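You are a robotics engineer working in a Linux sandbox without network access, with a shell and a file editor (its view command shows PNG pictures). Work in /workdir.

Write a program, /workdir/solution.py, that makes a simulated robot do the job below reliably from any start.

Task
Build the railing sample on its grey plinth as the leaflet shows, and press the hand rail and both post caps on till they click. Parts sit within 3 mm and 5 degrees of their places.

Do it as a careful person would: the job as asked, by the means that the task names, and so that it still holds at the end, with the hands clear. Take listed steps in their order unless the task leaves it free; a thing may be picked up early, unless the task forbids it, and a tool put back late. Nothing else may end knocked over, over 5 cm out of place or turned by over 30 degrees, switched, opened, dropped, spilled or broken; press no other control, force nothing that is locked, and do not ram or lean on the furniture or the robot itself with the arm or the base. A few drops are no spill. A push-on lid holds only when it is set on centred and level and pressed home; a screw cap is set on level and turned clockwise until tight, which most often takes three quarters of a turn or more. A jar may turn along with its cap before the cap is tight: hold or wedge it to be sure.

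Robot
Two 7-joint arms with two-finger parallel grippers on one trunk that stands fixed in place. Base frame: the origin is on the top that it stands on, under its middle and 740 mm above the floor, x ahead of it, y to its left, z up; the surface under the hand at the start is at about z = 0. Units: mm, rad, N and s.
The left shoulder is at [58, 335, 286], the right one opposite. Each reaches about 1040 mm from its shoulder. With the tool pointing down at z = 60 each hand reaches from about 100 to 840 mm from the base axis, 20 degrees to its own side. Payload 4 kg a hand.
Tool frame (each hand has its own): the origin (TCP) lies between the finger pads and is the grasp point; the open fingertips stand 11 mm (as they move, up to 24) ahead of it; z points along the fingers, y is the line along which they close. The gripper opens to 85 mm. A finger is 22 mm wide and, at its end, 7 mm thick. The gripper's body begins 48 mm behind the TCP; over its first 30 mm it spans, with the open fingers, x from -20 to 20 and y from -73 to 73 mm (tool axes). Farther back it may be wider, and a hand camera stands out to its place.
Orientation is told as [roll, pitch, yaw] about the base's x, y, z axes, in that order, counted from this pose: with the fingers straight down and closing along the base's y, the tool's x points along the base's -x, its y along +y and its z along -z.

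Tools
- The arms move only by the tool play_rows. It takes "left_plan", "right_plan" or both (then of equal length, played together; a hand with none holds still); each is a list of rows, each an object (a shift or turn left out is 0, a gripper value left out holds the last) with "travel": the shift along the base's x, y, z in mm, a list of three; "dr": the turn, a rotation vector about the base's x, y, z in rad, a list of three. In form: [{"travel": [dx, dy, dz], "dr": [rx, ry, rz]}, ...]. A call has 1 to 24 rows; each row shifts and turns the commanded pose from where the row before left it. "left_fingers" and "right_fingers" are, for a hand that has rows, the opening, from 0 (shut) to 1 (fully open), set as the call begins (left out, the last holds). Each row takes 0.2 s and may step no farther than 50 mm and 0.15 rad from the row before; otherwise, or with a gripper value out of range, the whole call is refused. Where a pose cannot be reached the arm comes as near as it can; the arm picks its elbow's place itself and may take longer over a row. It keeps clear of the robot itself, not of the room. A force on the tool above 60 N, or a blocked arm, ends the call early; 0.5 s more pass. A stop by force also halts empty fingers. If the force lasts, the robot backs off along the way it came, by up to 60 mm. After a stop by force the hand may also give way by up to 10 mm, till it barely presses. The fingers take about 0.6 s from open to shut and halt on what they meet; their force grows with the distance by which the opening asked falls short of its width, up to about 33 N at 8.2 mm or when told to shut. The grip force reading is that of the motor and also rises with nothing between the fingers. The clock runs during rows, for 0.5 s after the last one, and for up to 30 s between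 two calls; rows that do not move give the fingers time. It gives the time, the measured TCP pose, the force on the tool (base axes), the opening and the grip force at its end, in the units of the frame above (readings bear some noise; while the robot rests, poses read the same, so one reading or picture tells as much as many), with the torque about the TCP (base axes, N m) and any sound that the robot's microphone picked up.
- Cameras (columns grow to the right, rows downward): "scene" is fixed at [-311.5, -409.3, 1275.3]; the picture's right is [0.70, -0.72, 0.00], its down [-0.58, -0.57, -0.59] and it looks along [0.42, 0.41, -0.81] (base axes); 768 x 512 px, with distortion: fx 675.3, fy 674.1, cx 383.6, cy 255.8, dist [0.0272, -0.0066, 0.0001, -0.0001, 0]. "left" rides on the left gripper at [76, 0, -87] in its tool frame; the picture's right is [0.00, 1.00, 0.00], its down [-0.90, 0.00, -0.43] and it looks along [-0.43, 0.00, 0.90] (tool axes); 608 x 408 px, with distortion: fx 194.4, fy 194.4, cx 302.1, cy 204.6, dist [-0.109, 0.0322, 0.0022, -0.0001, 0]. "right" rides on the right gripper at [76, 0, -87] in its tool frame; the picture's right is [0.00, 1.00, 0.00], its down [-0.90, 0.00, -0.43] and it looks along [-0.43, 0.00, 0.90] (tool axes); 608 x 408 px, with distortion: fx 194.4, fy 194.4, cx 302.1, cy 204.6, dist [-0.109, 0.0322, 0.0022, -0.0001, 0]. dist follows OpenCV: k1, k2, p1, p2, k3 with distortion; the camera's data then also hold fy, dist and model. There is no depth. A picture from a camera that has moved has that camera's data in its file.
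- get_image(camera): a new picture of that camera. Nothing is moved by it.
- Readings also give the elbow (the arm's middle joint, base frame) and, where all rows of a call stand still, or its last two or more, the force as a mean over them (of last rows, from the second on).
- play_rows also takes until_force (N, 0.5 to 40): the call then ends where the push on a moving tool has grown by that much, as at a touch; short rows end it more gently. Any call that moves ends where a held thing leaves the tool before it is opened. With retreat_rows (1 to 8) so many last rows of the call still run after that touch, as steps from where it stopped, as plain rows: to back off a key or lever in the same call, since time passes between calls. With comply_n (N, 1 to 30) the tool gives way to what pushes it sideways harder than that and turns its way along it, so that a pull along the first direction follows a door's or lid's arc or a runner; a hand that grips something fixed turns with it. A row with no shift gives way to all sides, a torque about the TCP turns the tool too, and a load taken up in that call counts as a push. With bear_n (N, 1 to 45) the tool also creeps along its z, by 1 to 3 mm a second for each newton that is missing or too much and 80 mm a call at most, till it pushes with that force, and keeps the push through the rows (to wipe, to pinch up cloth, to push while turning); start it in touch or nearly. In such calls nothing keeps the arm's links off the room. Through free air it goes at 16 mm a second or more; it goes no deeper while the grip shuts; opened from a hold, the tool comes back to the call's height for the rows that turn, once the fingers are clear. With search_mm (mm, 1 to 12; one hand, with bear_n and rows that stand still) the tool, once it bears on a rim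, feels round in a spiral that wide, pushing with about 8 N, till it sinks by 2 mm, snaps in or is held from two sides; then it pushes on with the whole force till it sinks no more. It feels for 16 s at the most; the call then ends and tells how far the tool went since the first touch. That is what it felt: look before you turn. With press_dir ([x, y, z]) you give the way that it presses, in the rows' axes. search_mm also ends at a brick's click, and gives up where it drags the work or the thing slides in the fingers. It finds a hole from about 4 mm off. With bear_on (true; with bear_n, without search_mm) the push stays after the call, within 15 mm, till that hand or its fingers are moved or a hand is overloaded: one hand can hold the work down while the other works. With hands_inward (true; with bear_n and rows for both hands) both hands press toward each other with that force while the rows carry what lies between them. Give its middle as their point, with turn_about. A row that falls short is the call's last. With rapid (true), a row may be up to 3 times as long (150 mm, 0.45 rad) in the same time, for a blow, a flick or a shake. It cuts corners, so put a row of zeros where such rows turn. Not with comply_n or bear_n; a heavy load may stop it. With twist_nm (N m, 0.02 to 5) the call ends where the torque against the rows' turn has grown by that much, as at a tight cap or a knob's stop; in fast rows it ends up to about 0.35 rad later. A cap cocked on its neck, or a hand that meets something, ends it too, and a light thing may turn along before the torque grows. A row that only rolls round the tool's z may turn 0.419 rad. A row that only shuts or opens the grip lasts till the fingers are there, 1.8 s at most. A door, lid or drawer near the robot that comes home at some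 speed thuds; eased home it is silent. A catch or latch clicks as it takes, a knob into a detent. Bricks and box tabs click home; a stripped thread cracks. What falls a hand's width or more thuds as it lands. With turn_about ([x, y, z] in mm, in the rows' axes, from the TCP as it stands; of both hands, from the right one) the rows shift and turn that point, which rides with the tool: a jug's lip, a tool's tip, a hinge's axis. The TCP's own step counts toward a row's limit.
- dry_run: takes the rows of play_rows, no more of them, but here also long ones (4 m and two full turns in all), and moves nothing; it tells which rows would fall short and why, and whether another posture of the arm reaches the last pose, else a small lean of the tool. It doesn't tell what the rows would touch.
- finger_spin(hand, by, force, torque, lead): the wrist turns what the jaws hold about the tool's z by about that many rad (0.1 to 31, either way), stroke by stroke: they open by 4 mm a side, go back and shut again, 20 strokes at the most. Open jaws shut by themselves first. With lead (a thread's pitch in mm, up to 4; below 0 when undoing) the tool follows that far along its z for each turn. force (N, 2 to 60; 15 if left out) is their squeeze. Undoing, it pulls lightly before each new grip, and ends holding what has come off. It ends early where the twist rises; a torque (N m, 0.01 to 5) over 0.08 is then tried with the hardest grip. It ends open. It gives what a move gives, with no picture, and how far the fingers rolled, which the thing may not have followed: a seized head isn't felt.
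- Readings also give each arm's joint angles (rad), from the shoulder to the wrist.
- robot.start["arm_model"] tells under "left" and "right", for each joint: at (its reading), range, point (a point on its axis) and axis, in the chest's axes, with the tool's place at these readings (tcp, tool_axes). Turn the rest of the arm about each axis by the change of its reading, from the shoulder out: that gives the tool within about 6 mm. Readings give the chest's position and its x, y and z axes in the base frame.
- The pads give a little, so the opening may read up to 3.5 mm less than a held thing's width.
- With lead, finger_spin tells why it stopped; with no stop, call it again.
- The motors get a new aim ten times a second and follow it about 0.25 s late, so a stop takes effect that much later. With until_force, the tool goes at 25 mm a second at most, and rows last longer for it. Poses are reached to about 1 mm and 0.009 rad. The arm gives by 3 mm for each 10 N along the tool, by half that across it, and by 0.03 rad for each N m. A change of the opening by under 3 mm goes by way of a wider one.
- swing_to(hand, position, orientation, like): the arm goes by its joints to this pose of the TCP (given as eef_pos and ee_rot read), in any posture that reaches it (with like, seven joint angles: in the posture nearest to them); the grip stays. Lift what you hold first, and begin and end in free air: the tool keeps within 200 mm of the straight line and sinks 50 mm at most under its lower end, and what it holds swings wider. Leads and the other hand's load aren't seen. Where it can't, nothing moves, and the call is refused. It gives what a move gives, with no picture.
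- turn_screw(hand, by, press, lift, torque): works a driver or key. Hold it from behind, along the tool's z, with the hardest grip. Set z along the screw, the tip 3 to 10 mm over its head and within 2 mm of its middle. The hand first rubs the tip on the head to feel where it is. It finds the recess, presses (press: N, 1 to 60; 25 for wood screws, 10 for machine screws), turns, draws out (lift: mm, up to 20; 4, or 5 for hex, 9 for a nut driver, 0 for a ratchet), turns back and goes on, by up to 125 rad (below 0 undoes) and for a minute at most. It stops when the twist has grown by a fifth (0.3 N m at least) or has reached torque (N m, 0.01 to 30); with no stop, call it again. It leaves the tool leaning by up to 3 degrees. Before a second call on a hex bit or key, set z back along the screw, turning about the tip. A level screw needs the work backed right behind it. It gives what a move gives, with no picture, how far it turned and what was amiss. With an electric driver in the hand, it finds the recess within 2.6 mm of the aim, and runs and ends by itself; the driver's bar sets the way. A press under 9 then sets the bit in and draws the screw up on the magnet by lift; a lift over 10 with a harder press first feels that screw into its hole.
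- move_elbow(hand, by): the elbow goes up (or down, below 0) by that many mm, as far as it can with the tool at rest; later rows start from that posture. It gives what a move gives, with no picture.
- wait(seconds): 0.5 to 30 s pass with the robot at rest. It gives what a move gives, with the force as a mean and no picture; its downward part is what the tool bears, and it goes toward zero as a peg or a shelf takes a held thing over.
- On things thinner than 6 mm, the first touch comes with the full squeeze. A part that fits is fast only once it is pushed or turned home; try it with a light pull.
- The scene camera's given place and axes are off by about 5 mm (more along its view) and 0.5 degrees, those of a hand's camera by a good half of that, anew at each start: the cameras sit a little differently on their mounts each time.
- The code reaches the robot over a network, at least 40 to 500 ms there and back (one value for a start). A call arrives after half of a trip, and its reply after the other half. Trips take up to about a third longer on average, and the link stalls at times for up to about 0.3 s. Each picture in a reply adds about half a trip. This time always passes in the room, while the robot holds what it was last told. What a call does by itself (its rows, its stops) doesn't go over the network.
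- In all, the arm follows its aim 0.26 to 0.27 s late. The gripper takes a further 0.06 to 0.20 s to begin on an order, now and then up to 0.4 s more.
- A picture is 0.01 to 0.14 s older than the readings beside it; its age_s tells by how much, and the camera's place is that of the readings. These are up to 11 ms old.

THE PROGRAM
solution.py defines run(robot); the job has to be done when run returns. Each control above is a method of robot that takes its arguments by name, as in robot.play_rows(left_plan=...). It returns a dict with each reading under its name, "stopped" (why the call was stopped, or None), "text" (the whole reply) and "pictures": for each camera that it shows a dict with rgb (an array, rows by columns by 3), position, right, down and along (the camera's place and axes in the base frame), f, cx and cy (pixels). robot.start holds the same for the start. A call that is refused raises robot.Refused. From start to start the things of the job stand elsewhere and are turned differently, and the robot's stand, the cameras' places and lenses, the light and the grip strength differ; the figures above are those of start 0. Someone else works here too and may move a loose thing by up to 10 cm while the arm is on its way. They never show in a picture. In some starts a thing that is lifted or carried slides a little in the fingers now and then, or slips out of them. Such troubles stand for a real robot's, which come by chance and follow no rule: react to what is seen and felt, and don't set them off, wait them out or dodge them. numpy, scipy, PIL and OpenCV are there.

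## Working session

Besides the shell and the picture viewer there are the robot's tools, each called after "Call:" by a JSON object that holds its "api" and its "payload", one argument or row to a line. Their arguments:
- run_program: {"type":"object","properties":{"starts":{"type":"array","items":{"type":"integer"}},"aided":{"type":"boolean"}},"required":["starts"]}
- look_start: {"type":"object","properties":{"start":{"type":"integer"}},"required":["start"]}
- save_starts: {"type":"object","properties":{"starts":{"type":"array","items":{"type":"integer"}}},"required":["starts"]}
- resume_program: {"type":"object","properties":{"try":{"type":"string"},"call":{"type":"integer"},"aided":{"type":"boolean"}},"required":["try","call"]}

Start 0 reads:
clock: 0.0
left_eef_pos: [419.3, 621.0, 312.9]
left_ee_rot: [0.0, 0.0, 0.0]
left_contact_force: [-0.3, -0.1, 0.0]
left_ft_torque: [0.01, 0.02, -0.01]
left_width: 85.3
left_grip_force: 0.0
left_joint angles: [-0.421, 0.38, 0.398, 1.388, -0.147, 1.403, -2.325]
left_elbow: [201.8, 399.1, 674.9]
right_eef_pos: [375.3, 24.3, 365.1]
right_ee_rot: [0.0, 0.0, 0.0]
right_contact_force: [-0.7, -0.2, 0.1]
right_ft_torque: [0.01, -0.03, 0.01]
right_width: 85.4
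right_grip_force: 0.1
right_joint angles: [0.881, 0.389, 0.066, 1.185, -0.026, 1.569, 2.321]
right_elbow: [167.3, -211.0, 676.3]
chest position: [-0.1, 0.0, 285.7]
chest axes: [[1.0, 0.0, 0.0], [0.0, 1.0, 0.0], [0.0, 0.0, 1.0]]
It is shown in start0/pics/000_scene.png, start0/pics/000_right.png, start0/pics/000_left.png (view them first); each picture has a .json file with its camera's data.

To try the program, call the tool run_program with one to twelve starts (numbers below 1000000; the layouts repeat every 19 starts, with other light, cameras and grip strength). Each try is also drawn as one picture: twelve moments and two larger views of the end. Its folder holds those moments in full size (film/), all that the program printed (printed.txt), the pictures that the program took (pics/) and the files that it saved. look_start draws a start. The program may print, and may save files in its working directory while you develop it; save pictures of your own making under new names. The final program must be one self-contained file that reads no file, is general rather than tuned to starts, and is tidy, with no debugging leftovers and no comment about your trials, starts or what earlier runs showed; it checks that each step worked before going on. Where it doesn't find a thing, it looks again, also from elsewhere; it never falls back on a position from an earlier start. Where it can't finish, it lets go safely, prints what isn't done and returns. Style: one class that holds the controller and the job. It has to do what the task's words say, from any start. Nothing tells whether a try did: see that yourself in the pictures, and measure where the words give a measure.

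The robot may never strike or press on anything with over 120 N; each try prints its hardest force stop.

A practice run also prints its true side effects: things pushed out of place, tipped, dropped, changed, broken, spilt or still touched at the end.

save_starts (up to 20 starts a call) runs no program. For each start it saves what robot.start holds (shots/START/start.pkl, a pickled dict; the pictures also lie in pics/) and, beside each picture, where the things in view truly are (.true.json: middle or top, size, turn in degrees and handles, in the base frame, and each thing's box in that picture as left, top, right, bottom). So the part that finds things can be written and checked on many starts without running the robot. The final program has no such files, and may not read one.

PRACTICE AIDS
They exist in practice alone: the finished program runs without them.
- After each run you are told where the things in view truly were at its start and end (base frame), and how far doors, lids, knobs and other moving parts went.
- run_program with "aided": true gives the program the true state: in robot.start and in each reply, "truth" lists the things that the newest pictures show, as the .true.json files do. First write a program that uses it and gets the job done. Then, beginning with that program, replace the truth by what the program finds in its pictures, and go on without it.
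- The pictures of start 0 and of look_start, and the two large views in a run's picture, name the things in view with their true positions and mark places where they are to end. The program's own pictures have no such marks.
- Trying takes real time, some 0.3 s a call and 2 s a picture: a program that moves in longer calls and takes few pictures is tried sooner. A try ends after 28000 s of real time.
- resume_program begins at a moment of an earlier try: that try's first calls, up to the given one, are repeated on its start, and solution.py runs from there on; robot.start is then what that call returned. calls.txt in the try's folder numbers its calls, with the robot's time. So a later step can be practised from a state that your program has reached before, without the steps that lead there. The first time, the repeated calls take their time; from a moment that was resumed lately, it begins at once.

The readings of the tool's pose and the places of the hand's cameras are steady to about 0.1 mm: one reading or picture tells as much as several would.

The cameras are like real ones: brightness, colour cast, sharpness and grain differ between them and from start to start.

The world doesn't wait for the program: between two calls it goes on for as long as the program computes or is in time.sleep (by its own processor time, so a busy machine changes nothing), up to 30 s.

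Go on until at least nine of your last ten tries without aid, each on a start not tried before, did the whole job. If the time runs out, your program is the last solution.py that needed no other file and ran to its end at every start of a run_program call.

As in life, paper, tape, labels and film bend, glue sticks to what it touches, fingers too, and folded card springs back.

```bash
cd /workdir; ls -laR . | head -50; cat start0/pics/*.json
```

```text
.:
total 16
drwxr-xr-x  4 agent agent 4096 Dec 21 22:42 .
drwxr-xr-x 22 root  root  4096 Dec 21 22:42 ..
drwxr-xr-x  2 agent agent 4096 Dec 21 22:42 pics
drwxr-xr-x  3 agent agent 4096 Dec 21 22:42 start0

./pics:
total 8
drwxr-xr-x 2 agent agent 4096 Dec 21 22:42 .
drwxr-xr-x 4 agent agent 4096 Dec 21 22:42 ..

./start0:
total 12
drwxr-xr-x 3 agent agent 4096 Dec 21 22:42 .
drwxr-xr-x 4 agent agent 4096 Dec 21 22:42 ..
drwxr-xr-x 2 agent agent 4096 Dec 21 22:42 pics

./start0/pics:
total 1172
drwxr-xr-x 2 agent agent   4096 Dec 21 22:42 .
drwxr-xr-x 3 agent agent   4096 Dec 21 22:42 ..
-rw-r--r-- 1 agent agent    272 Jan  1  1970 000_left.json
-rw-r--r-- 1 agent agent 298423 Jan  1  1970 000_left.png
-rw-r--r-- 1 agent agent    270 Jan  1  1970 000_right.json
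-rw-r--r-- 1 agent agent 344551 Jan  1  1970 000_right.png
-rw-r--r-- 1 agent agent    275 Jan  1  1970 000_scene.json
-rw-r--r-- 1 agent agent 531693 Jan  1  1970 000_scene.png
{"position": [343.0, 621.1, 400.4], "right": [-0.0009, 1.0, -0.0013], "down": [0.9026, 0.0014, 0.4305], "along": [0.4305, -0.0007, -0.9026], "f": 194.4, "cx": 302.1, "cy": 204.6, "fy": 194.4, "dist": [-0.109, 0.0322, 0.0022, -0.0001, 0], "model": "radial", "age_s": 0.032}{"position": [299.0, 24.0, 452.2], "right": [-0.0006, 1.0, -0.001], "down": [0.9026, 0.0009, 0.4304], "along": [0.4304, -0.0007, -0.9026], "f": 194.4, "cx": 302.1, "cy": 204.6, "fy": 194.4, "dist": [-0.109, 0.0322, 0.0022, -0.0001, 0], "model": "radial", "age_s": 0.037}{"position": [-311.5, -409.3, 1275.3], "right": [0.6984, -0.7157, 0.0], "down": [-0.5795, -0.5655, -0.5868], "along": [0.42, 0.4099, -0.8097], "f": 675.3, "cx": 383.6, "cy": 255.8, "fy": 674.1, "dist": [0.0272, -0.0066, 0.0001, -0.0001, 0], "model": "radial", "age_s": 0.025}
```

View /workdir/start0/pics/000_scene.png

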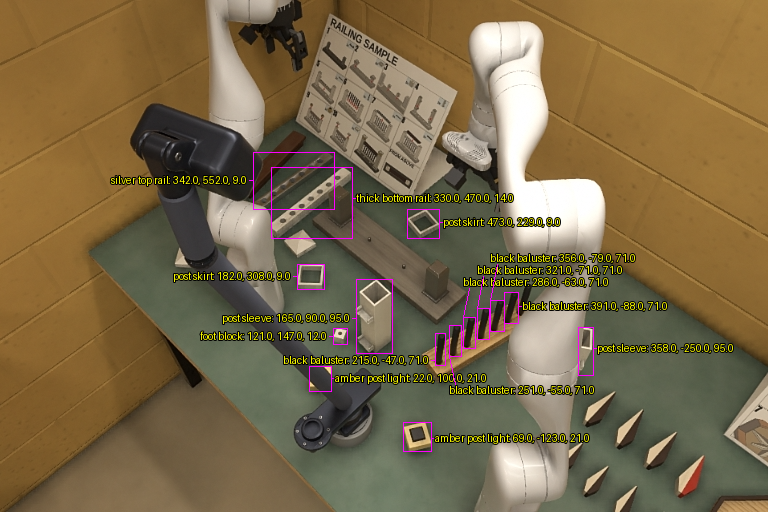

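View /workdir/start0/pics/000_right.png

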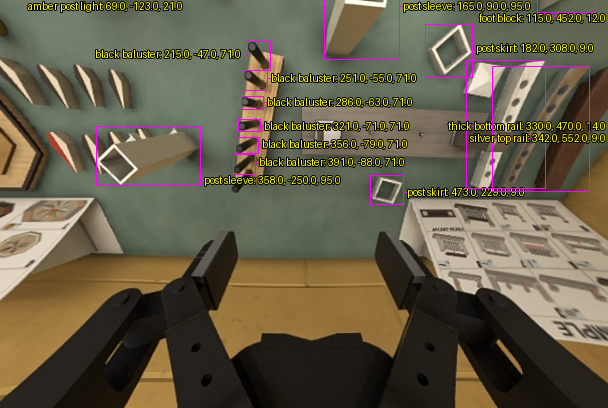

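View /workdir/start0/pics/000_left.png

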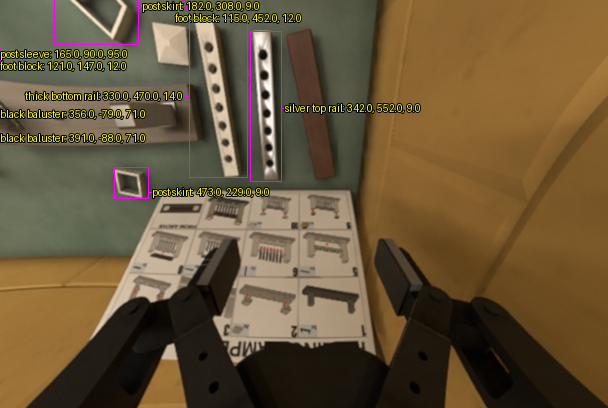

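Call:
{"api": "save_starts", "payload": {
  "starts": [0,1,2,3,4,5,6,7,8,9,10,11,12,13,14,15,16,17,18]
}}

```text
shots/0: start.pkl, pics/000_scene.true.json, pics/000_right.true.json, pics/000_left.true.json
shots/1: start.pkl, pics/000_scene.true.json, pics/000_right.true.json, pics/000_left.true.json
shots/2: start.pkl, pics/000_scene.true.json, pics/000_right.true.json, pics/000_left.true.json
shots/3: start.pkl, pics/000_scene.true.json, pics/000_right.true.json, pics/000_left.true.json
shots/4: start.pkl, pics/000_scene.true.json, pics/000_right.true.json, pics/000_left.true.json
shots/5: start.pkl, pics/000_scene.true.json, pics/000_right.true.json, pics/000_left.true.json
shots/6: start.pkl, pics/000_scene.true.json, pics/000_right.true.json, pics/000_left.true.json
shots/7: start.pkl, pics/000_scene.true.json, pics/000_right.true.json, pics/000_left.true.json
shots/8: start.pkl, pics/000_scene.true.json, pics/000_right.true.json, pics/000_left.true.json
shots/9: start.pkl, pics/000_scene.true.json, pics/000_right.true.json, pics/000_left.true.json
shots/10: start.pkl, pics/000_scene.true.json, pics/000_right.true.json, pics/000_left.true.json
shots/11: start.pkl, pics/000_scene.true.json, pics/000_right.true.json, pics/000_left.true.json
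shots/12: start.pkl, pics/000_scene.true.json, pics/000_right.true.json, pics/000_left.true.json
shots/13: start.pkl, pics/000_scene.true.json, pics/000_right.true.json, pics/000_left.true.json
shots/14: start.pkl, pics/000_scene.true.json, pics/000_right.true.json, pics/000_left.true.json
shots/15: start.pkl, pics/000_scene.true.json, pics/000_right.true.json, pics/000_left.true.json
shots/16: start.pkl, pics/000_scene.true.json, pics/000_right.true.json, pics/000_left.true.json
shots/17: start.pkl, pics/000_scene.true.json, pics/000_right.true.json, pics/000_left.true.json
shots/18: start.pkl, pics/000_scene.true.json, pics/000_right.true.json, pics/000_left.true.json
```

```bash
cd /workdir; ls -R shots | head -30; nproc; free -g; python3 -c "import cv2, scipy, numpy, sys; print(cv2.__version__, scipy.__version__, numpy.__version__, sys.version)"; pip list 2>/dev/null
```

```text
shots:
0
1
10
11
12
13
14
15
16
17
18
2
3
4
5
6
7
8
9

shots/0:
pics
start.pkl

shots/0/pics:
000_left.json
000_left.png
000_left.true.json
000_right.json
2
               total        used        free      shared  buff/cache   available
Mem:               3           0           3           0           0           3
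Swap:              0           0           0
4.12.0 1.16.1 2.3.5 3.13.15 (main, Aug  5 2026, 12:25:43) [GCC 15.3.0]
```

```bash
cd /workdir; cat shots/0/pics/000_scene.true.json; echo; cat shots/0/pics/000_left.true.json; echo; cat shots/0/pics/000_right.true.json; python3 -c "
import pickle
d=pickle.load(open('shots/0/start.pkl','rb'))
for k,v in d.items():
    if k=='pictures':
        for c,p in v.items(): print(c,{a:(b.shape if hasattr(b,'shape') and a=='rgb' else b) for a,b in p.items()})
    else: print(k,v)
"
```

```text
{"time_s": 0.0, "things": [{"name": "post skirt", "centre": [182.0, 308.0, 9.0], "size": [56.0, 56.0, 18.0], "yaw": 42.0, "tilt": 0, "foot_top_z": [0.0, 18.0], "box": [297, 264, 324, 289]}, {"name": "post sleeve", "centre": [165.0, 90.0, 95.0], "size": [58.0, 44.0, 190.0], "yaw": 176.0, "tilt": 0, "foot_top_z": [0.0, 190.0], "box": [356, 279, 392, 353]}, {"name": "foot block", "centre": [115.0, 452.0, 12.0], "size": [22.0, 22.0, 24.0], "yaw": 115.0, "tilt": 0, "foot_top_z": [0.0, 24.0]}, {"name": "amber post light", "centre": [69.0, -123.0, 21.0], "size": [44.0, 44.0, 41.0], "yaw": 148.0, "tilt": 0, "foot_top_z": [0.0, 41.0], "box": [403, 422, 431, 451]}, {"name": "post skirt", "centre": [473.0, 229.0, 9.0], "size": [56.0, 56.0, 18.0], "yaw": -13.0, "tilt": 0, "foot_top_z": [0.0, 18.0], "box": [407, 209, 439, 238]}, {"name": "post sleeve", "centre": [358.0, -250.0, 95.0], "size": [58.0, 44.0, 190.0], "yaw": -148.0, "tilt": 0, "foot_top_z": [0.0, 190.0], "box": [578, 327, 593, 375]}, {"name": "foot block", "centre": [121.0, 147.0, 12.0], "size": [22.0, 22.0, 24.0], "yaw": 117.0, "tilt": 0, "foot_top_z": [0.0, 24.0], "box": [333, 328, 347, 344]}, {"name": "amber post light", "centre": [22.0, 100.0, 21.0], "size": [44.0, 44.0, 41.0], "yaw": 137.0,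 "tilt": 0, "foot_top_z": [0.0, 41.0], "box": [309, 366, 331, 391]}, {"name": "thick bottom rail", "centre": [330.0, 470.0, 14.0], "size": [254.0, 28.0, 27.0], "yaw": 2.0, "tilt": 0, "foot_top_z": [0.0, 27.0], "box": [271, 167, 352, 238]}, {"name": "silver top rail", "centre": [342.0, 552.0, 9.0], "size": [254.0, 28.0, 18.0], "yaw": 0.0, "tilt": 0, "foot_top_z": [0.0, 18.0], "box": [253, 152, 334, 209]}, {"name": "black baluster", "centre": [215.0, -47.0, 71.0], "size": [14.0, 14.0, 126.0], "yaw": -103.0, "tilt": 0, "foot_top_z": [8.0, 134.0], "box": [435, 333, 445, 365]}, {"name": "black baluster", "centre": [251.0, -55.0, 71.0], "size": [14.0, 14.0, 126.0], "yaw": -103.0, "tilt": 0, "foot_top_z": [8.0, 134.0], "box": [449, 325, 461, 356]}, {"name": "black baluster", "centre": [286.0, -63.0, 71.0], "size": [14.0, 14.0, 126.0], "yaw": -103.0, "tilt": 0, "foot_top_z": [8.0, 134.0], "box": [463, 317, 475, 348]}, {"name": "black baluster", "centre": [321.0, -71.0, 71.0], "size": [14.0, 14.0, 126.0], "yaw": -103.0, "tilt": 0, "foot_top_z": [8.0, 134.0], "box": [477, 308, 489, 339]}, {"name": "black baluster", "centre": [356.0, -79.0, 71.0], "size": [14.0, 14.0, 126.0], "yaw": -103.0, "tilt": 0, "foot_top_z": [8.0, 134.0], "box": [490, 300, 504, 331]}, {"name": "black baluster", "centre": [391.0, -88.0, 71.0], "size": [14.0, 14.0, 126.0], "yaw": -103.0, "tilt": 0, "foot_top_z": [8.0, 134.0], "box": [504, 292, 518, 323]}]}
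{"time_s": 0.0, "things": [{"name": "post skirt", "centre": [182.0, 308.0, 9.0], "size": [56.0, 56.0, 18.0], "yaw": 42.0, "tilt": 0, "foot_top_z": [0.0, 18.0], "box": [54, -55, 138, 44]}, {"name": "post sleeve", "centre": [165.0, 90.0, 95.0], "size": [58.0, 44.0, 190.0], "yaw": 176.0, "tilt": 0, "foot_top_z": [0.0, 190.0], "box": [-401, -252, -57, -8]}, {"name": "foot block", "centre": [115.0, 452.0, 12.0], "size": [22.0, 22.0, 24.0], "yaw": 115.0, "tilt": 0, "foot_top_z": [0.0, 24.0], "box": [175, -56, 200, -37]}, {"name": "amber post light", "centre": [69.0, -123.0, 21.0], "size": [44.0, 44.0, 41.0], "yaw": 148.0, "tilt": 0, "foot_top_z": [0.0, 41.0]}, {"name": "post skirt", "centre": [473.0, 229.0, 9.0], "size": [56.0, 56.0, 18.0], "yaw": -13.0, "tilt": 0, "foot_top_z": [0.0, 18.0], "box": [114, 167, 148, 198]}, {"name": "post sleeve", "centre": [358.0, -250.0, 95.0], "size": [58.0, 44.0, 190.0], "yaw": -148.0, "tilt": 0, "foot_top_z": [0.0, 190.0]}, {"name": "foot block", "centre": [121.0, 147.0, 12.0], "size": [22.0, 22.0, 24.0], "yaw": 117.0, "tilt": 0, "foot_top_z": [0.0, 24.0], "box": [-260, -210, -96, -99]}, {"name": "amber post light", "centre": [22.0, 100.0, 21.0], "size": [44.0, 44.0, 41.0], "yaw": 137.0, "tilt": 0, "foot_top_z": [0.0, 41.0]}, {"name": "thick bottom rail", "centre": [330.0, 470.0, 14.0], "size": [254.0, 28.0, 27.0], "yaw": 2.0, "tilt": 0, "foot_top_z": [0.0, 27.0], "box": [189, 19, 247, 177]}, {"name": "silver top rail", "centre": [342.0, 552.0, 9.0], "size": [254.0, 28.0, 18.0], "yaw": 0.0, "tilt": 0, "foot_top_z": [0.0, 18.0], "box": [250, 31, 281, 181]}, {"name": "black baluster", "centre": [215.0, -47.0, 71.0], "size": [14.0, 14.0, 126.0], "yaw": -103.0, "tilt": 0, "foot_top_z": [8.0, 134.0]}, {"name": "black baluster", "centre": [251.0,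 -55.0, 71.0], "size": [14.0, 14.0, 126.0], "yaw": -103.0, "tilt": 0, "foot_top_z": [8.0, 134.0]}, {"name": "black baluster", "centre": [286.0, -63.0, 71.0], "size": [14.0, 14.0, 126.0], "yaw": -103.0, "tilt": 0, "foot_top_z": [8.0, 134.0]}, {"name": "black baluster", "centre": [321.0, -71.0, 71.0], "size": [14.0, 14.0, 126.0], "yaw": -103.0, "tilt": 0, "foot_top_z": [8.0, 134.0]}, {"name": "black baluster", "centre": [356.0, -79.0, 71.0], "size": [14.0, 14.0, 126.0], "yaw": -103.0, "tilt": 0, "foot_top_z": [8.0, 134.0], "box": [-208, 107, -129, 120]}, {"name": "black baluster", "centre": [391.0, -88.0, 71.0], "size": [14.0, 14.0, 126.0], "yaw": -103.0, "tilt": 0, "foot_top_z": [8.0, 134.0], "box": [-204, 125, -98, 148]}]}
{"time_s": 0.0, "things": [{"name": "post skirt", "centre": [182.0, 308.0, 9.0], "size": [56.0, 56.0, 18.0], "yaw": 42.0, "tilt": 0, "foot_top_z": [0.0, 18.0], "box": [425, 24, 472, 77]}, {"name": "post sleeve", "centre": [165.0, 90.0, 95.0], "size": [58.0, 44.0, 190.0], "yaw": 176.0, "tilt": 0, "foot_top_z": [0.0, 190.0], "box": [324, -53, 399, 59]}, {"name": "foot block", "centre": [115.0, 452.0, 12.0], "size": [22.0, 22.0, 24.0], "yaw": 115.0, "tilt": 0, "foot_top_z": [0.0, 24.0], "box": [537, -39, 595, 12]}, {"name": "amber post light", "centre": [69.0, -123.0, 21.0], "size": [44.0, 44.0, 41.0], "yaw": 148.0, "tilt": 0, "foot_top_z": [0.0, 41.0], "box": [189, -54, 232, -10]}, {"name": "post skirt", "centre": [473.0, 229.0, 9.0], "size": [56.0, 56.0, 18.0], "yaw": -13.0, "tilt": 0, "foot_top_z": [0.0, 18.0], "box": [370, 175, 403, 204]}, {"name": "post sleeve", "centre": [358.0, -250.0, 95.0], "size": [58.0, 44.0, 190.0], "yaw": -148.0, "tilt": 0, "foot_top_z": [0.0, 190.0], "box": [96, 126, 200, 185]}, {"name": "foot block", "centre": [121.0, 147.0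, 12.0], "size": [22.0, 22.0, 24.0], "yaw": 117.0, "tilt": 0, "foot_top_z": [0.0, 24.0]}, {"name": "amber post light", "centre": [22.0, 100.0, 21.0], "size": [44.0, 44.0, 41.0], "yaw": 137.0, "tilt": 0, "foot_top_z": [0.0, 41.0]}, {"name": "thick bottom rail", "centre": [330.0, 470.0, 14.0], "size": [254.0, 28.0, 27.0], "yaw": 2.0, "tilt": 0, "foot_top_z": [0.0, 27.0], "box": [466, 60, 545, 188]}, {"name": "silver top rail", "centre": [342.0, 552.0, 9.0], "size": [254.0, 28.0, 18.0], "yaw": 0.0, "tilt": 0, "foot_top_z": [0.0, 18.0], "box": [492, 66, 589, 191]}, {"name": "black baluster", "centre": [215.0, -47.0, 71.0], "size": [14.0, 14.0, 126.0], "yaw": -103.0, "tilt": 0, "foot_top_z": [8.0, 134.0], "box": [247, 41, 270, 70]}, {"name": "black baluster", "centre": [251.0, -55.0, 71.0], "size": [14.0, 14.0, 126.0], "yaw": -103.0, "tilt": 0, "foot_top_z": [8.0, 134.0], "box": [243, 70, 267, 90]}, {"name": "black baluster", "centre": [286.0, -63.0, 71.0], "size": [14.0, 14.0, 126.0], "yaw": -103.0, "tilt": 0, "foot_top_z": [8.0, 134.0], "box": [241, 96, 263, 109]}, {"name": "black baluster", "centre": [321.0, -71.0, 71.0], "size": [14.0, 14.0, 126.0], "yaw": -103.0, "tilt": 0, "foot_top_z": [8.0, 134.0], "box": [238, 119, 260, 131]}, {"name": "black baluster", "centre": [356.0, -79.0, 71.0], "size": [14.0, 14.0, 126.0], "yaw": -103.0, "tilt": 0, "foot_top_z": [8.0, 134.0], "box": [235, 137, 258, 153]}, {"name": "black baluster", "centre": [391.0, -88.0, 71.0], "size": [14.0, 14.0, 126.0], "yaw": -103.0, "tilt": 0, "foot_top_z": [8.0, 134.0], "box": [233, 154, 255, 174]}]}stopped None
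text clock: 0.0
left_eef_pos: [419.3, 621.0, 312.9]
left_ee_rot: [0.0, 0.0, 0.0]
left_contact_force: [-0.3, -0.1, 0.0]
left_ft_torque: [0.01, 0.02, -0.01]
left_width: 85.3
left_grip_force: 0.0
left_joint angles: [-0.421, 0.38, 0.398, 1.388, -0.147, 1.403, -2.325]
left_elbow: [201.8, 399.1, 674.9]
right_eef_pos: [375.3, 24.3, 365.1]
right_ee_rot: [0.0, 0.0, 0.0]
right_contact_force: [-0.7, -0.2, 0.1]
right_ft_torque: [0.01, -0.03, 0.01]
right_width: 85.4
right_grip_force: 0.1
right_joint angles: [0.881, 0.389, 0.066, 1.185, -0.026, 1.569, 2.321]
right_elbow: [167.3, -211.0, 676.3]
chest position: [-0.1, 0.0, 285.7]
chest axes: [[1.0, 0.0, 0.0], [0.0, 1.0, 0.0], [0.0, 0.0, 1.0]]
clock 0.0
left_eef_pos [419.3, 621.0, 312.9]
left_ee_rot [0.0, 0.0, 0.0]
left_contact_force [-0.3, -0.1, 0.0]
left_ft_torque [0.01, 0.02, -0.01]
left_width 85.3
left_grip_force 0.0
left_joint angles [-0.421, 0.38, 0.398, 1.388, -0.147, 1.403, -2.325]
left_elbow [201.8, 399.1, 674.9]
right_eef_pos [375.3, 24.3, 365.1]
right_ee_rot [0.0, 0.0, 0.0]
right_contact_force [-0.7, -0.2, 0.1]
right_ft_torque [0.01, -0.03, 0.01]
right_width 85.4
right_grip_force 0.1
right_joint angles [0.881, 0.389, 0.066, 1.185, -0.026, 1.569, 2.321]
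right_elbow [167.3, -211.0, 676.3]
chest position [-0.1, 0.0, 285.7]
chest axes [[1.0, 0.0, 0.0], [0.0, 1.0, 0.0], [0.0, 0.0, 1.0]]
scene {'position': array([-311.5, -409.3, 1275.3]), 'right': array([ 0.6984, -0.7157,  0.    ]), 'down': array([-0.5795, -0.5655, -0.5868]), 'along': array([ 0.42  ,  0.4099, -0.8097]), 'f': 675.3, 'cx': 383.6, 'cy': 255.8, 'fy': 674.1, 'dist': array([ 0.0272, -0.0066,  0.0001, -0.0001,  0.    ]), 'model': 'radial', 'age_s': 0.025, 'rgb': (512, 768, 3)}
right {'position': array([299. ,  24. , 452.2]), 'right': array([-6.e-04,  1.e+00, -1.e-03]), 'down': array([9.026e-01, 9.000e-04, 4.304e-01]), 'along': array([ 4.304e-01, -7.000e-04, -9.026e-01]), 'f': 194.4, 'cx': 302.1, 'cy': 204.6, 'fy': 194.4, 'dist': array([-1.09e-01,  3.22e-02,  2.20e-03, -1.00e-04,  0.00e+00]), 'model': 'radial', 'age_s': 0.037, 'rgb': (408, 608, 3)}
left {'position': array([343. , 621.1, 400.4]), 'right': array([-9.0e-04,  1.0e+00, -1.3e-03]), 'down': array([0.9026, 0.0014, 0.4305]), 'along': array([ 4.305e-01, -7.000e-04, -9.026e-01]), 'f': 194.4, 'cx': 302.1, 'cy': 204.6, 'fy': 194.4, 'dist': array([-1.09e-01,  3.22e-02,  2.20e-03, -1.00e-04,  0.00e+00]), 'model': 'radial', 'age_s': 0.032, 'rgb': (408, 608, 3)}
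arm_model {'left': {'at': [-0.41993, 0.37961, 0.39759, 1.38684, -0.14608, 1.40359, -2.32548], 'range': [[-3.05433, 3.05433], [-2.19911, 2.19911], [-3.05433, 3.05433], [0.03491, 2.53073], [-3.05433, 3.05433], [-2.04204, 2.04204], [-3.05433, 3.05433]], 'point': [[60.0, 330.0, -128.3], [57.8, 334.9, 0.0], [126.4, 372.5, 195.4], [202.1, 399.9, 389.9], [347.4, 545.2, 354.4], [419.0, 621.2, 336.8], [419.2, 621.1, 169.4]], 'axis': [[0.0, 0.0, -1.0], [-0.4077, 0.9131, 0.0], [0.3384, 0.1511, 0.9288], [-0.7042, 0.6953, 0.1435], [0.6755, 0.7184, -0.166], [-0.7285, 0.685, 0.0], [0.0003, 0.0003, -1.0]], 'slides': [False, False, False, False, False, False, False], 'tcp': [419.3, 621.1, 27.3], 'tool_axes': [[-1.0, 0.0, -0.0003], [0.0, 1.0, 0.0003], [0.0003, 0.0003, -1.0]]}, 'right': {'at': [0.88191, 0.38851, 0.0672, 1.18421, -0.02566, 1.56957, 2.32181], 'range': [[-3.05433, 3.05433], [-2.19911, 2.19911], [-3.05433, 3.05433], [0.03491, 2.53073], [-3.05433, 3.05433], [-2.04204, 2.04204], [-3.05433, 3.05433]], 'point': [[60.0, -330.0, -128.3], [64.1, -333.4, 0.0], [119.7, -276.0, 194.7], [165.7, -210.1, 389.3], [303.3, -53.4, 388.9], [375.5, 24.1, 388.8], [375.3, 24.3, 221.3]], 'axis': [[0.0, 0.0, 1.0], [-0.7719, 0.6357, 0.0], [-0.2408, -0.2924, -0.9255], [-0.7307, 0.6822, -0.0254], [-0.6825, -0.7309, 0.0012], [-0.7309, 0.6825, 0.0002], [0.0001, -0.0002, 1.0]], 'slides': [False, False, False, False, False, False, False], 'tcp': [375.3, 24.3, 79.3], 'tool_axes': [[-1.0, 0.0001, 0.0001], [0.0001, 1.0, 0.0002], [-0.0001, 0.0002, -1.0]]}}
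```

```bash
cd /workdir; mkdir -p v; python3 -c "
import cv2
im=cv2.imread('shots/0/pics/000_scene.png')
c=im[0:210,280:480]
cv2.imwrite('v/a.png',cv2.resize(c,None,fx=5,fy=5,interpolation=cv2.INTER_CUBIC))
cv2.imwrite('v/b.png',cv2.resize(im,None,fx=2,fy=2,interpolation=cv2.INTER_CUBIC))
"
```

```text
(no output)
```

View /workdir/v/a.png

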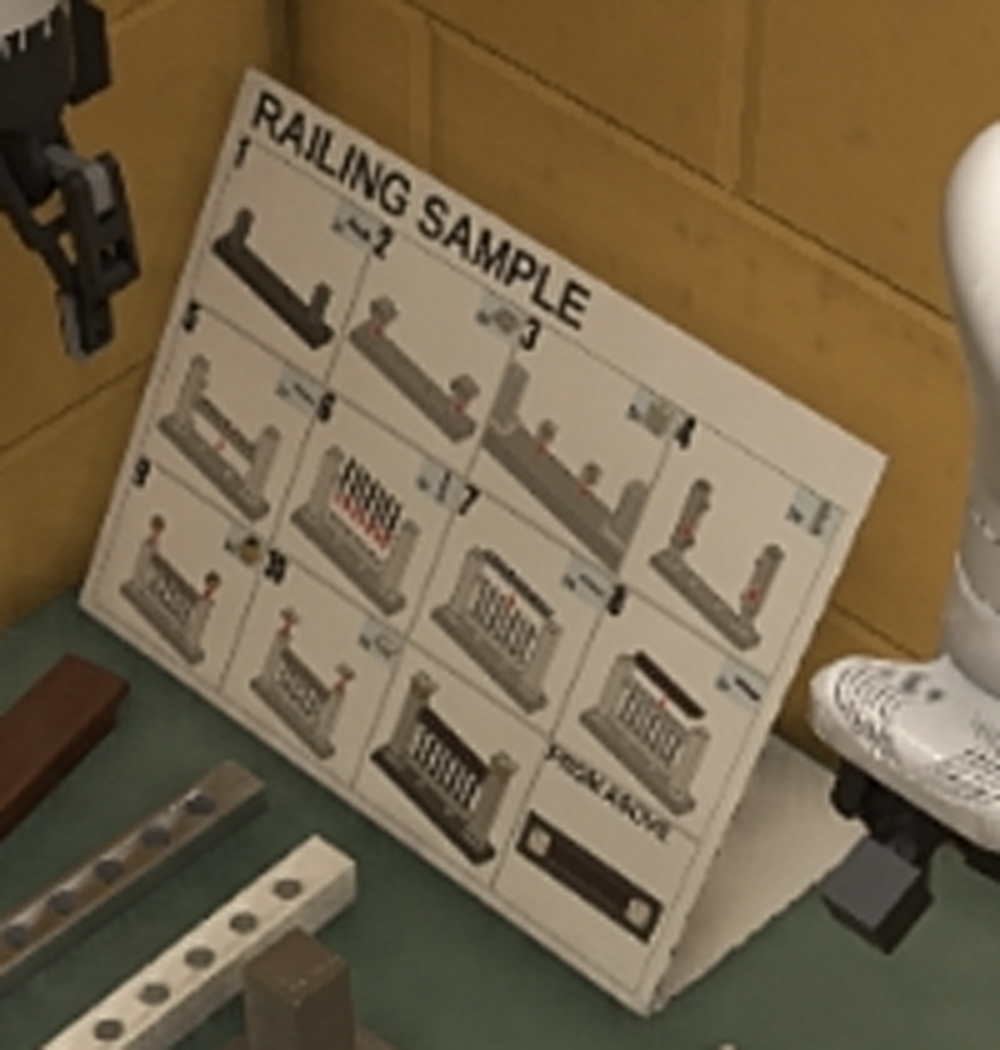

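View /workdir/v/b.png

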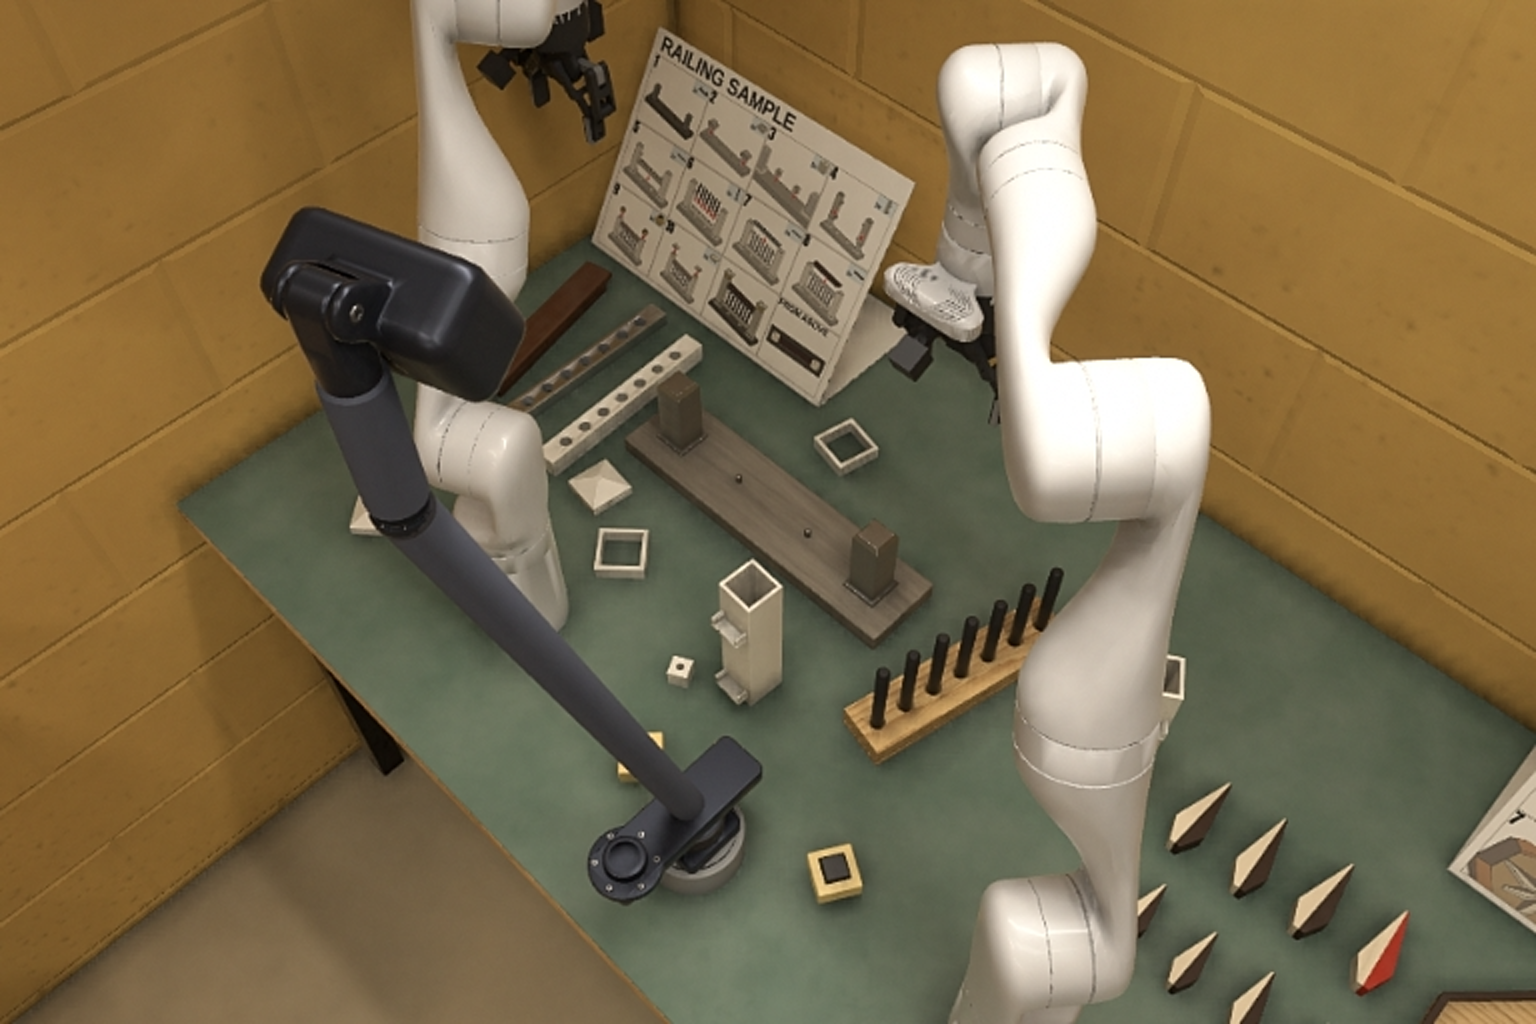

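```bash
cd /workdir; python3 -c "
import cv2, numpy as np
for g in range(5):
    ims=[cv2.imread(f'shots/{i}/pics/000_scene.png') if i<19 else np.zeros((512,768,3),np.uint8) for i in range(g*4,g*4+4)]
    cv2.imwrite(f'v/s{g}.png',np.vstack([np.hstack(ims[:2]),np.hstack(ims[2:])]))
"
python3 -c "
import json,pickle
for i in range(19):
    t=json.load(open(f'shots/{i}/pics/000_scene.true.json'))['things']
    d=pickle.load(open(f'shots/{i}/start.pkl','rb'))
    print(i,d['left_eef_pos'],d['right_eef_pos'],d['chest position'],d['pictures']['scene']['position'], d['arm_model']['left']['point'][0])
    print('   ',[(x['name'].split()[-1][:5],*[int(a) for a in x['centre'][:2]],int(x['yaw'])) for x in t])
"
```

```text
0 [419.3, 621.0, 312.9] [375.3, 24.3, 365.1] [-0.1, 0.0, 285.7] [-311.5 -409.3 1275.3] [60.0, 330.0, -128.3]
    [('skirt', 182, 308, 42), ('sleev', 165, 90, 176), ('block', 115, 452, 115), ('light', 69, -123, 148), ('skirt', 473, 229, -13), ('sleev', 358, -250, -148), ('block', 121, 147, 117), ('light', 22, 100, 137), ('rail', 330, 470, 2), ('rail', 342, 552, 0), ('balus', 215, -47, -103), ('balus', 251, -55, -103), ('balus', 286, -63, -103), ('balus', 321, -71, -103), ('balus', 356, -79, -103), ('balus', 391, -88, -103)]
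1 [399.6, 227.7, 362.0] [438.1, -139.4, 295.1] [0.1, 0.0, 285.8] [ -370.6 -1029.2  1412.4] [60.0, 330.0, -128.3]
    [('skirt', 157, 539, -43), ('sleev', 554, -148, 170), ('block', 574, 90, 179), ('light', 516, -296, 4), ('skirt', 219, -380, 44), ('sleev', 369, -356, 115), ('block', 228, -85, 88), ('light', 532, -20, -51), ('rail', 384, 367, 0), ('rail', 403, 436, -2), ('balus', 205, -217, -102), ('balus', 241, -224, -102), ('balus', 276, -232, -102), ('balus', 311, -239, -102), ('balus', 346, -247, -102), ('balus', 381, -255, -102)]
2 [436.5, 144.2, 305.3] [429.4, -164.5, 325.6] [0.1, -0.1, 285.9] [-385.9 -923.1 1336.1] [60.0, 330.0, -128.3]
    [('skirt', 238, 204, -97), ('sleev', 86, -205, -108), ('block', 223, -14, 117), ('light', 507, -166, -79), ('skirt', 274, -130, 51), ('sleev', 603, -109, -96), ('block', 196, 138, -6), ('light', 258, 85, 96), ('rail', 392, 336, 4), ('rail', 407, 388, 0), ('balus', 235, -286, -96), ('balus', 271, -290, -96), ('balus', 306, -293, -96), ('balus', 342, -297, -96), ('balus', 378, -300, -96), ('balus', 414, -304, -96)]
3 [444.7, 116.5, 293.9] [485.1, -245.2, 268.8] [0.0, 0.1, 285.7] [ -51.8 -356.1  961.2] [60.0, 330.0, -128.3]
    [('skirt', 204, 81, 168), ('sleev', 522, -61, -23), ('block', 127, 107, 95), ('light', 254, -171, -118), ('skirt', 144, -85, -163), ('sleev', 616, -198, -4), ('block', 221, 246, 97), ('light', 253, -2, 163), ('rail', 403, 360, 5), ('rail', 406, 419, 1), ('balus', 255, -275, -100), ('balus', 290, -282, -100), ('balus', 326, -288, -100), ('balus', 361, -294, -100), ('balus', 396, -301, -100), ('balus', 432, -307, -100)]
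4 [447.1, 309.2, 265.8] [445.1, -115.1, 278.8] [0.0, 0.1, 285.7] [-222.  -318.1  878.7] [60.0, 330.0, -128.3]
    [('skirt', 259, 147, -142), ('sleev', 512, 134, 123), ('block', 151, 313, -94), ('light', 138, -13, 34), ('skirt', 134, -124, -151), ('sleev', 479, -109, -66), ('block', 506, 297, 153), ('light', 263, -51, 46), ('rail', 388, 442, -1), ('rail', 407, 488, 0), ('balus', 282, -203, -91), ('balus', 318, -203, -91), ('balus', 354, -204, -91), ('balus', 390, -205, -91), ('balus', 426, -206, -91), ('balus', 462, -206, -91)]
5 [453.0, 79.6, 303.2] [461.2, -456.1, 297.1] [0.0, 0.1, 285.8] [-376.  -581.4 1196.1] [60.0, 330.0, -128.3]
    [('skirt', 265, -5, 130), ('sleev', 650, 52, -4), ('block', 159, 117, -28), ('light', 577, -49, 170), ('skirt', 115, -218, -172), ('sleev', 482, -178, 11), ('block', 496, 167, -139), ('light', 247, 80, -10), ('rail', 376, 309, -2), ('rail', 382, 362, -1), ('balus', 235, -338, -103), ('balus', 271, -346, -103), ('balus', 306, -353, -103), ('balus', 341, -361, -103), ('balus', 376, -369, -103), ('balus', 411, -377, -103)]
6 [473.5, 569.4, 284.2] [374.3, 37.2, 349.5] [0.1, 0.1, 285.9] [-331.4 -131.3 1258.6] [60.0, 330.0, -128.3]
    [('skirt', 161, 331, -115), ('sleev', 541, 185, 163), ('block', 92, 476, 57), ('light', 210, 225, 56), ('skirt', 147, 107, -137), ('sleev', 522, 421, -160), ('block', 228, 136, -92), ('light', 268, 397, -155), ('rail', 335, 717, 6), ('rail', 397, 792, -1), ('balus', 406, 99, -100), ('balus', 441, 93, -100), ('balus', 477, 87, -100), ('balus', 512, 80, -100), ('balus', 548, 74, -100), ('balus', 583, 67, -100)]
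7 [537.9, 77.7, 320.3] [460.6, -288.4, 318.6] [-0.2, 0.0, 285.9] [-468.7 -889.8 1444. ] [60.0, 330.0, -128.3]
    [('skirt', 258, 113, -80), ('sleev', 607, -251, 164), ('block', 517, -133, -71), ('light', 241, -70, 180), ('skirt', 503, -22, -21), ('sleev', 635, -392, -21), ('block', 256, -225, -118), ('light', 186, -215, -168), ('rail', 383, 220, 8), ('rail', 390, 323, 0), ('balus', 267, -379, -88), ('balus', 303, -377, -88), ('balus', 339, -376, -88), ('balus', 375, -374, -88), ('balus', 411, -373, -88), ('balus', 447, -371, -88)]
8 [451.5, 302.0, 315.9] [374.2, -38.8, 346.2] [0.1, 0.0, 285.9] [-99.7  18.9 801.5] [60.0, 330.0, -128.3]
    [('skirt', 267, 254, 80), ('sleev', 74, -88, 10), ('block', 627, 148, 160), ('light', 181, -64, 147), ('skirt', 170, 45, 56), ('sleev', 479, -74, -91), ('block', 485, -4, 123), ('light', 515, -311, -165), ('rail', 332, 410, -1), ('rail', 393, 518, 1), ('balus', 278, -183, -89), ('balus', 314, -182, -89), ('balus', 350, -181, -89), ('balus', 386, -180, -89), ('balus', 422, -179, -89), ('balus', 458, -178, -89)]
9 [424.7, 338.9, 356.0] [376.1, -7.2, 339.7] [-0.1, -0.1, 285.9] [ -72.3   -1.2 1153.1] [60.0, 330.0, -128.3]
    [('skirt', 134, 232, 4), ('sleev', 493, 37, 165), ('block', 222, 298, -98), ('light', 160, -125, -14), ('skirt', 194, 104, 172), ('sleev', 163, -298, -65), ('block', 302, 67, -142), ('light', 230, -124, 3), ('rail', 395, 423, -4), ('rail', 358, 491, -2), ('balus', 353, -129, -89), ('balus', 389, -129, -89), ('balus', 425, -129, -89), ('balus', 461, -128, -89), ('balus', 497, -128, -89), ('balus', 533, -127, -89)]
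10 [462.9, 285.1, 352.2] [426.3, -173.2, 344.8] [0.0, -0.0, 285.9] [ -503.8 -1120.6  1126.4] [60.0, 330.0, -128.3]
    [('skirt', 130, 246, -72), ('sleev', 495, 227, 122), ('block', 187, 164, 46), ('light', 301, -337, -18), ('skirt', 480, -94, -66), ('sleev', 616, 80, -42), ('block', 214, -131, 74), ('light', 227, 41, 159), ('rail', 407, 425, 0), ('rail', 333, 523, -14), ('balus', 382, -186, -121), ('balus', 413, -204, -121), ('balus', 444, -223, -121), ('balus', 475, -241, -121), ('balus', 506, -259, -121), ('balus', 537, -278, -121)]
11 [458.1, 44.1, 360.9] [490.1, -360.6, 269.2] [-0.2, -0.0, 285.8] [-203.  -573.7  907. ] [60.0, 330.0, -128.3]
    [('skirt', 104, 137, 140), ('sleev', 226, 58, 150), ('block', 487, 243, -173), ('light', 99, 27, -70), ('skirt', 464, -418, 99), ('sleev', 492, -51, 69), ('block', 373, -161, -90), ('light', 579, -124, -23), ('rail', 352, 324, 4), ('rail', 403, 389, 1), ('balus', 300, -280, -96), ('balus', 336, -284, -96), ('balus', 372, -287, -96), ('balus', 407, -291, -96), ('balus', 443, -294, -96), ('balus', 479, -298, -96)]
12 [406.3, 477.6, 364.0] [375.5, 25.7, 264.6] [0.0, -0.0, 285.8] [ -459.7 -1138.7   776.6] [60.0, 330.0, -128.3]
    [('skirt', 207, 492, 178), ('sleev', 138, -160, -71), ('block', 447, 399, -17), ('light', 80, 144, -141), ('skirt', 404, 53, 81), ('sleev', 605, 149, 82), ('block', 457, 334, 80), ('light', 171, 314, 83), ('rail', 353, 573, 1), ('rail', 314, 646, 2), ('balus', 300, -105, -78), ('balus', 335, -98, -78), ('balus', 370, -90, -78), ('balus', 405, -83, -78), ('balus', 441, -75, -78), ('balus', 476, -68, -78)]
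13 [474.3, 525.7, 283.5] [374.0, 38.5, 282.5] [-0.1, 0.0, 285.9] [-231.   927.4 1031.7] [60.0, 330.0, -128.3]
    [('skirt', 47, 715, 20), ('sleev', 231, 181, -180), ('block', 87, 516, 45), ('light', -9, 433, 179), ('skirt', 180, 319, -119), ('sleev', 492, 527, 3), ('block', 144, 549, -46), ('light', 183, 88, -51), ('rail', 340, 791, -1), ('rail', 352, 857, -1), ('balus', 343, 152, -112), ('balus', 376, 139, -112), ('balus', 410, 126, -112), ('balus', 443, 112, -112), ('balus', 476, 99, -112), ('balus', 510, 86, -112)]
14 [509.5, 379.3, 305.0] [450.1, -93.4, 319.4] [0.0, 0.1, 285.8] [-393.7 -587.7 1113. ] [60.0, 330.0, -128.3]
    [('skirt', 204, 254, 94), ('sleev', 154, -181, 56), ('block', 230, 64, -107), ('light', 209, -64, 148), ('skirt', 211, 141, 49), ('sleev', 442, -31, 19), ('block', 133, -19, 118), ('light', 73, -73, 160), ('rail', 263, 360, -179), ('rail', 330, 424, -7), ('balus', 363, -316, -71), ('balus', 397, -304, -71), ('balus', 431, -293, -71), ('balus', 465, -281, -71), ('balus', 499, -269, -71), ('balus', 533, -258, -71)]
15 [398.9, 228.7, 330.0] [368.9, -74.3, 336.3] [-0.1, -0.0, 285.9] [-215.8 -234.6  958.8] [60.0, 330.0, -128.3]
    [('skirt', 89, 235, -167), ('sleev', 227, 183, 55), ('block', 217, 287, -124), ('light', 272, 8, -35), ('skirt', 132, -46, -109), ('sleev', 259, 103, -11), ('block', 498, 48, 16), ('light', 299, -214, 13), ('rail', 387, 409, -1), ('rail', 373, 491, 4), ('balus', 434, -267, -60), ('balus', 465, -249, -60), ('balus', 496, -231, -60), ('balus', 527, -212, -60), ('balus', 558, -194, -60), ('balus', 589, -176, -60)]
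16 [459.8, -4.1, 366.9] [258.6, -762.1, 257.8] [-0.1, 0.1, 286.0] [-126.4 -134.8 1191. ] [60.0, 330.0, -128.3]
    [('skirt', 129, 228, 173), ('sleev', 415, -381, 133), ('block', 112, 30, 71), ('light', 105, -463, -4), ('skirt', 566, -203, 148), ('sleev', 454, -204, 15), ('block', 153, -161, 14), ('light', 218, -278, 80), ('rail', 330, 173, -8), ('rail', 339, 242, 2), ('balus', 221, -515, -80), ('balus', 256, -509, -80), ('balus', 291, -502, -80), ('balus', 327, -496, -80), ('balus', 362, -489, -80), ('balus', 398, -483, -80)]
17 [377.6, 503.2, 324.0] [375.3, 23.3, 364.7] [-0.1, 0.1, 285.9] [-342.  -457.5  924.9] [60.0, 330.0, -128.3]
    [('skirt', 502, 434, 108), ('sleev', 572, 274, -70), ('block', 482, 316, 67), ('light', 161, 402, 158), ('skirt', 191, 587, -130), ('sleev', 238, 265, -154), ('block', 215, 480, 37), ('light', 77, 224, 15), ('rail', 368, 715, 1), ('rail', 403, 801, -2), ('balus', 214, 19, -67), ('balus', 247, 34, -67), ('balus', 280, 48, -67), ('balus', 314, 62, -67), ('balus', 347, 76, -67), ('balus', 380, 91, -67)]
18 [442.7, 123.7, 297.1] [462.7, -285.3, 265.1] [0.1, 0.1, 285.8] [-193.5 -631.5 1154.5] [60.0, 330.0, -128.3]
    [('skirt', 230, 183, 144), ('sleev', 642, -169, -7), ('block', 214, -15, 58), ('light', 127, 17, -44), ('skirt', 538, -97, 174), ('sleev', 532, 12, 76), ('block', 388, -205, -105), ('light', 68, -140, -15), ('rail', 326, 304, 0), ('rail', 402, 369, 6), ('balus', 426, -323, -82), ('balus', 461, -318, -82), ('balus', 497, -313, -82), ('balus', 533, -308, -82), ('balus', 568, -303, -82), ('balus', 604, -298, -82)]
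```

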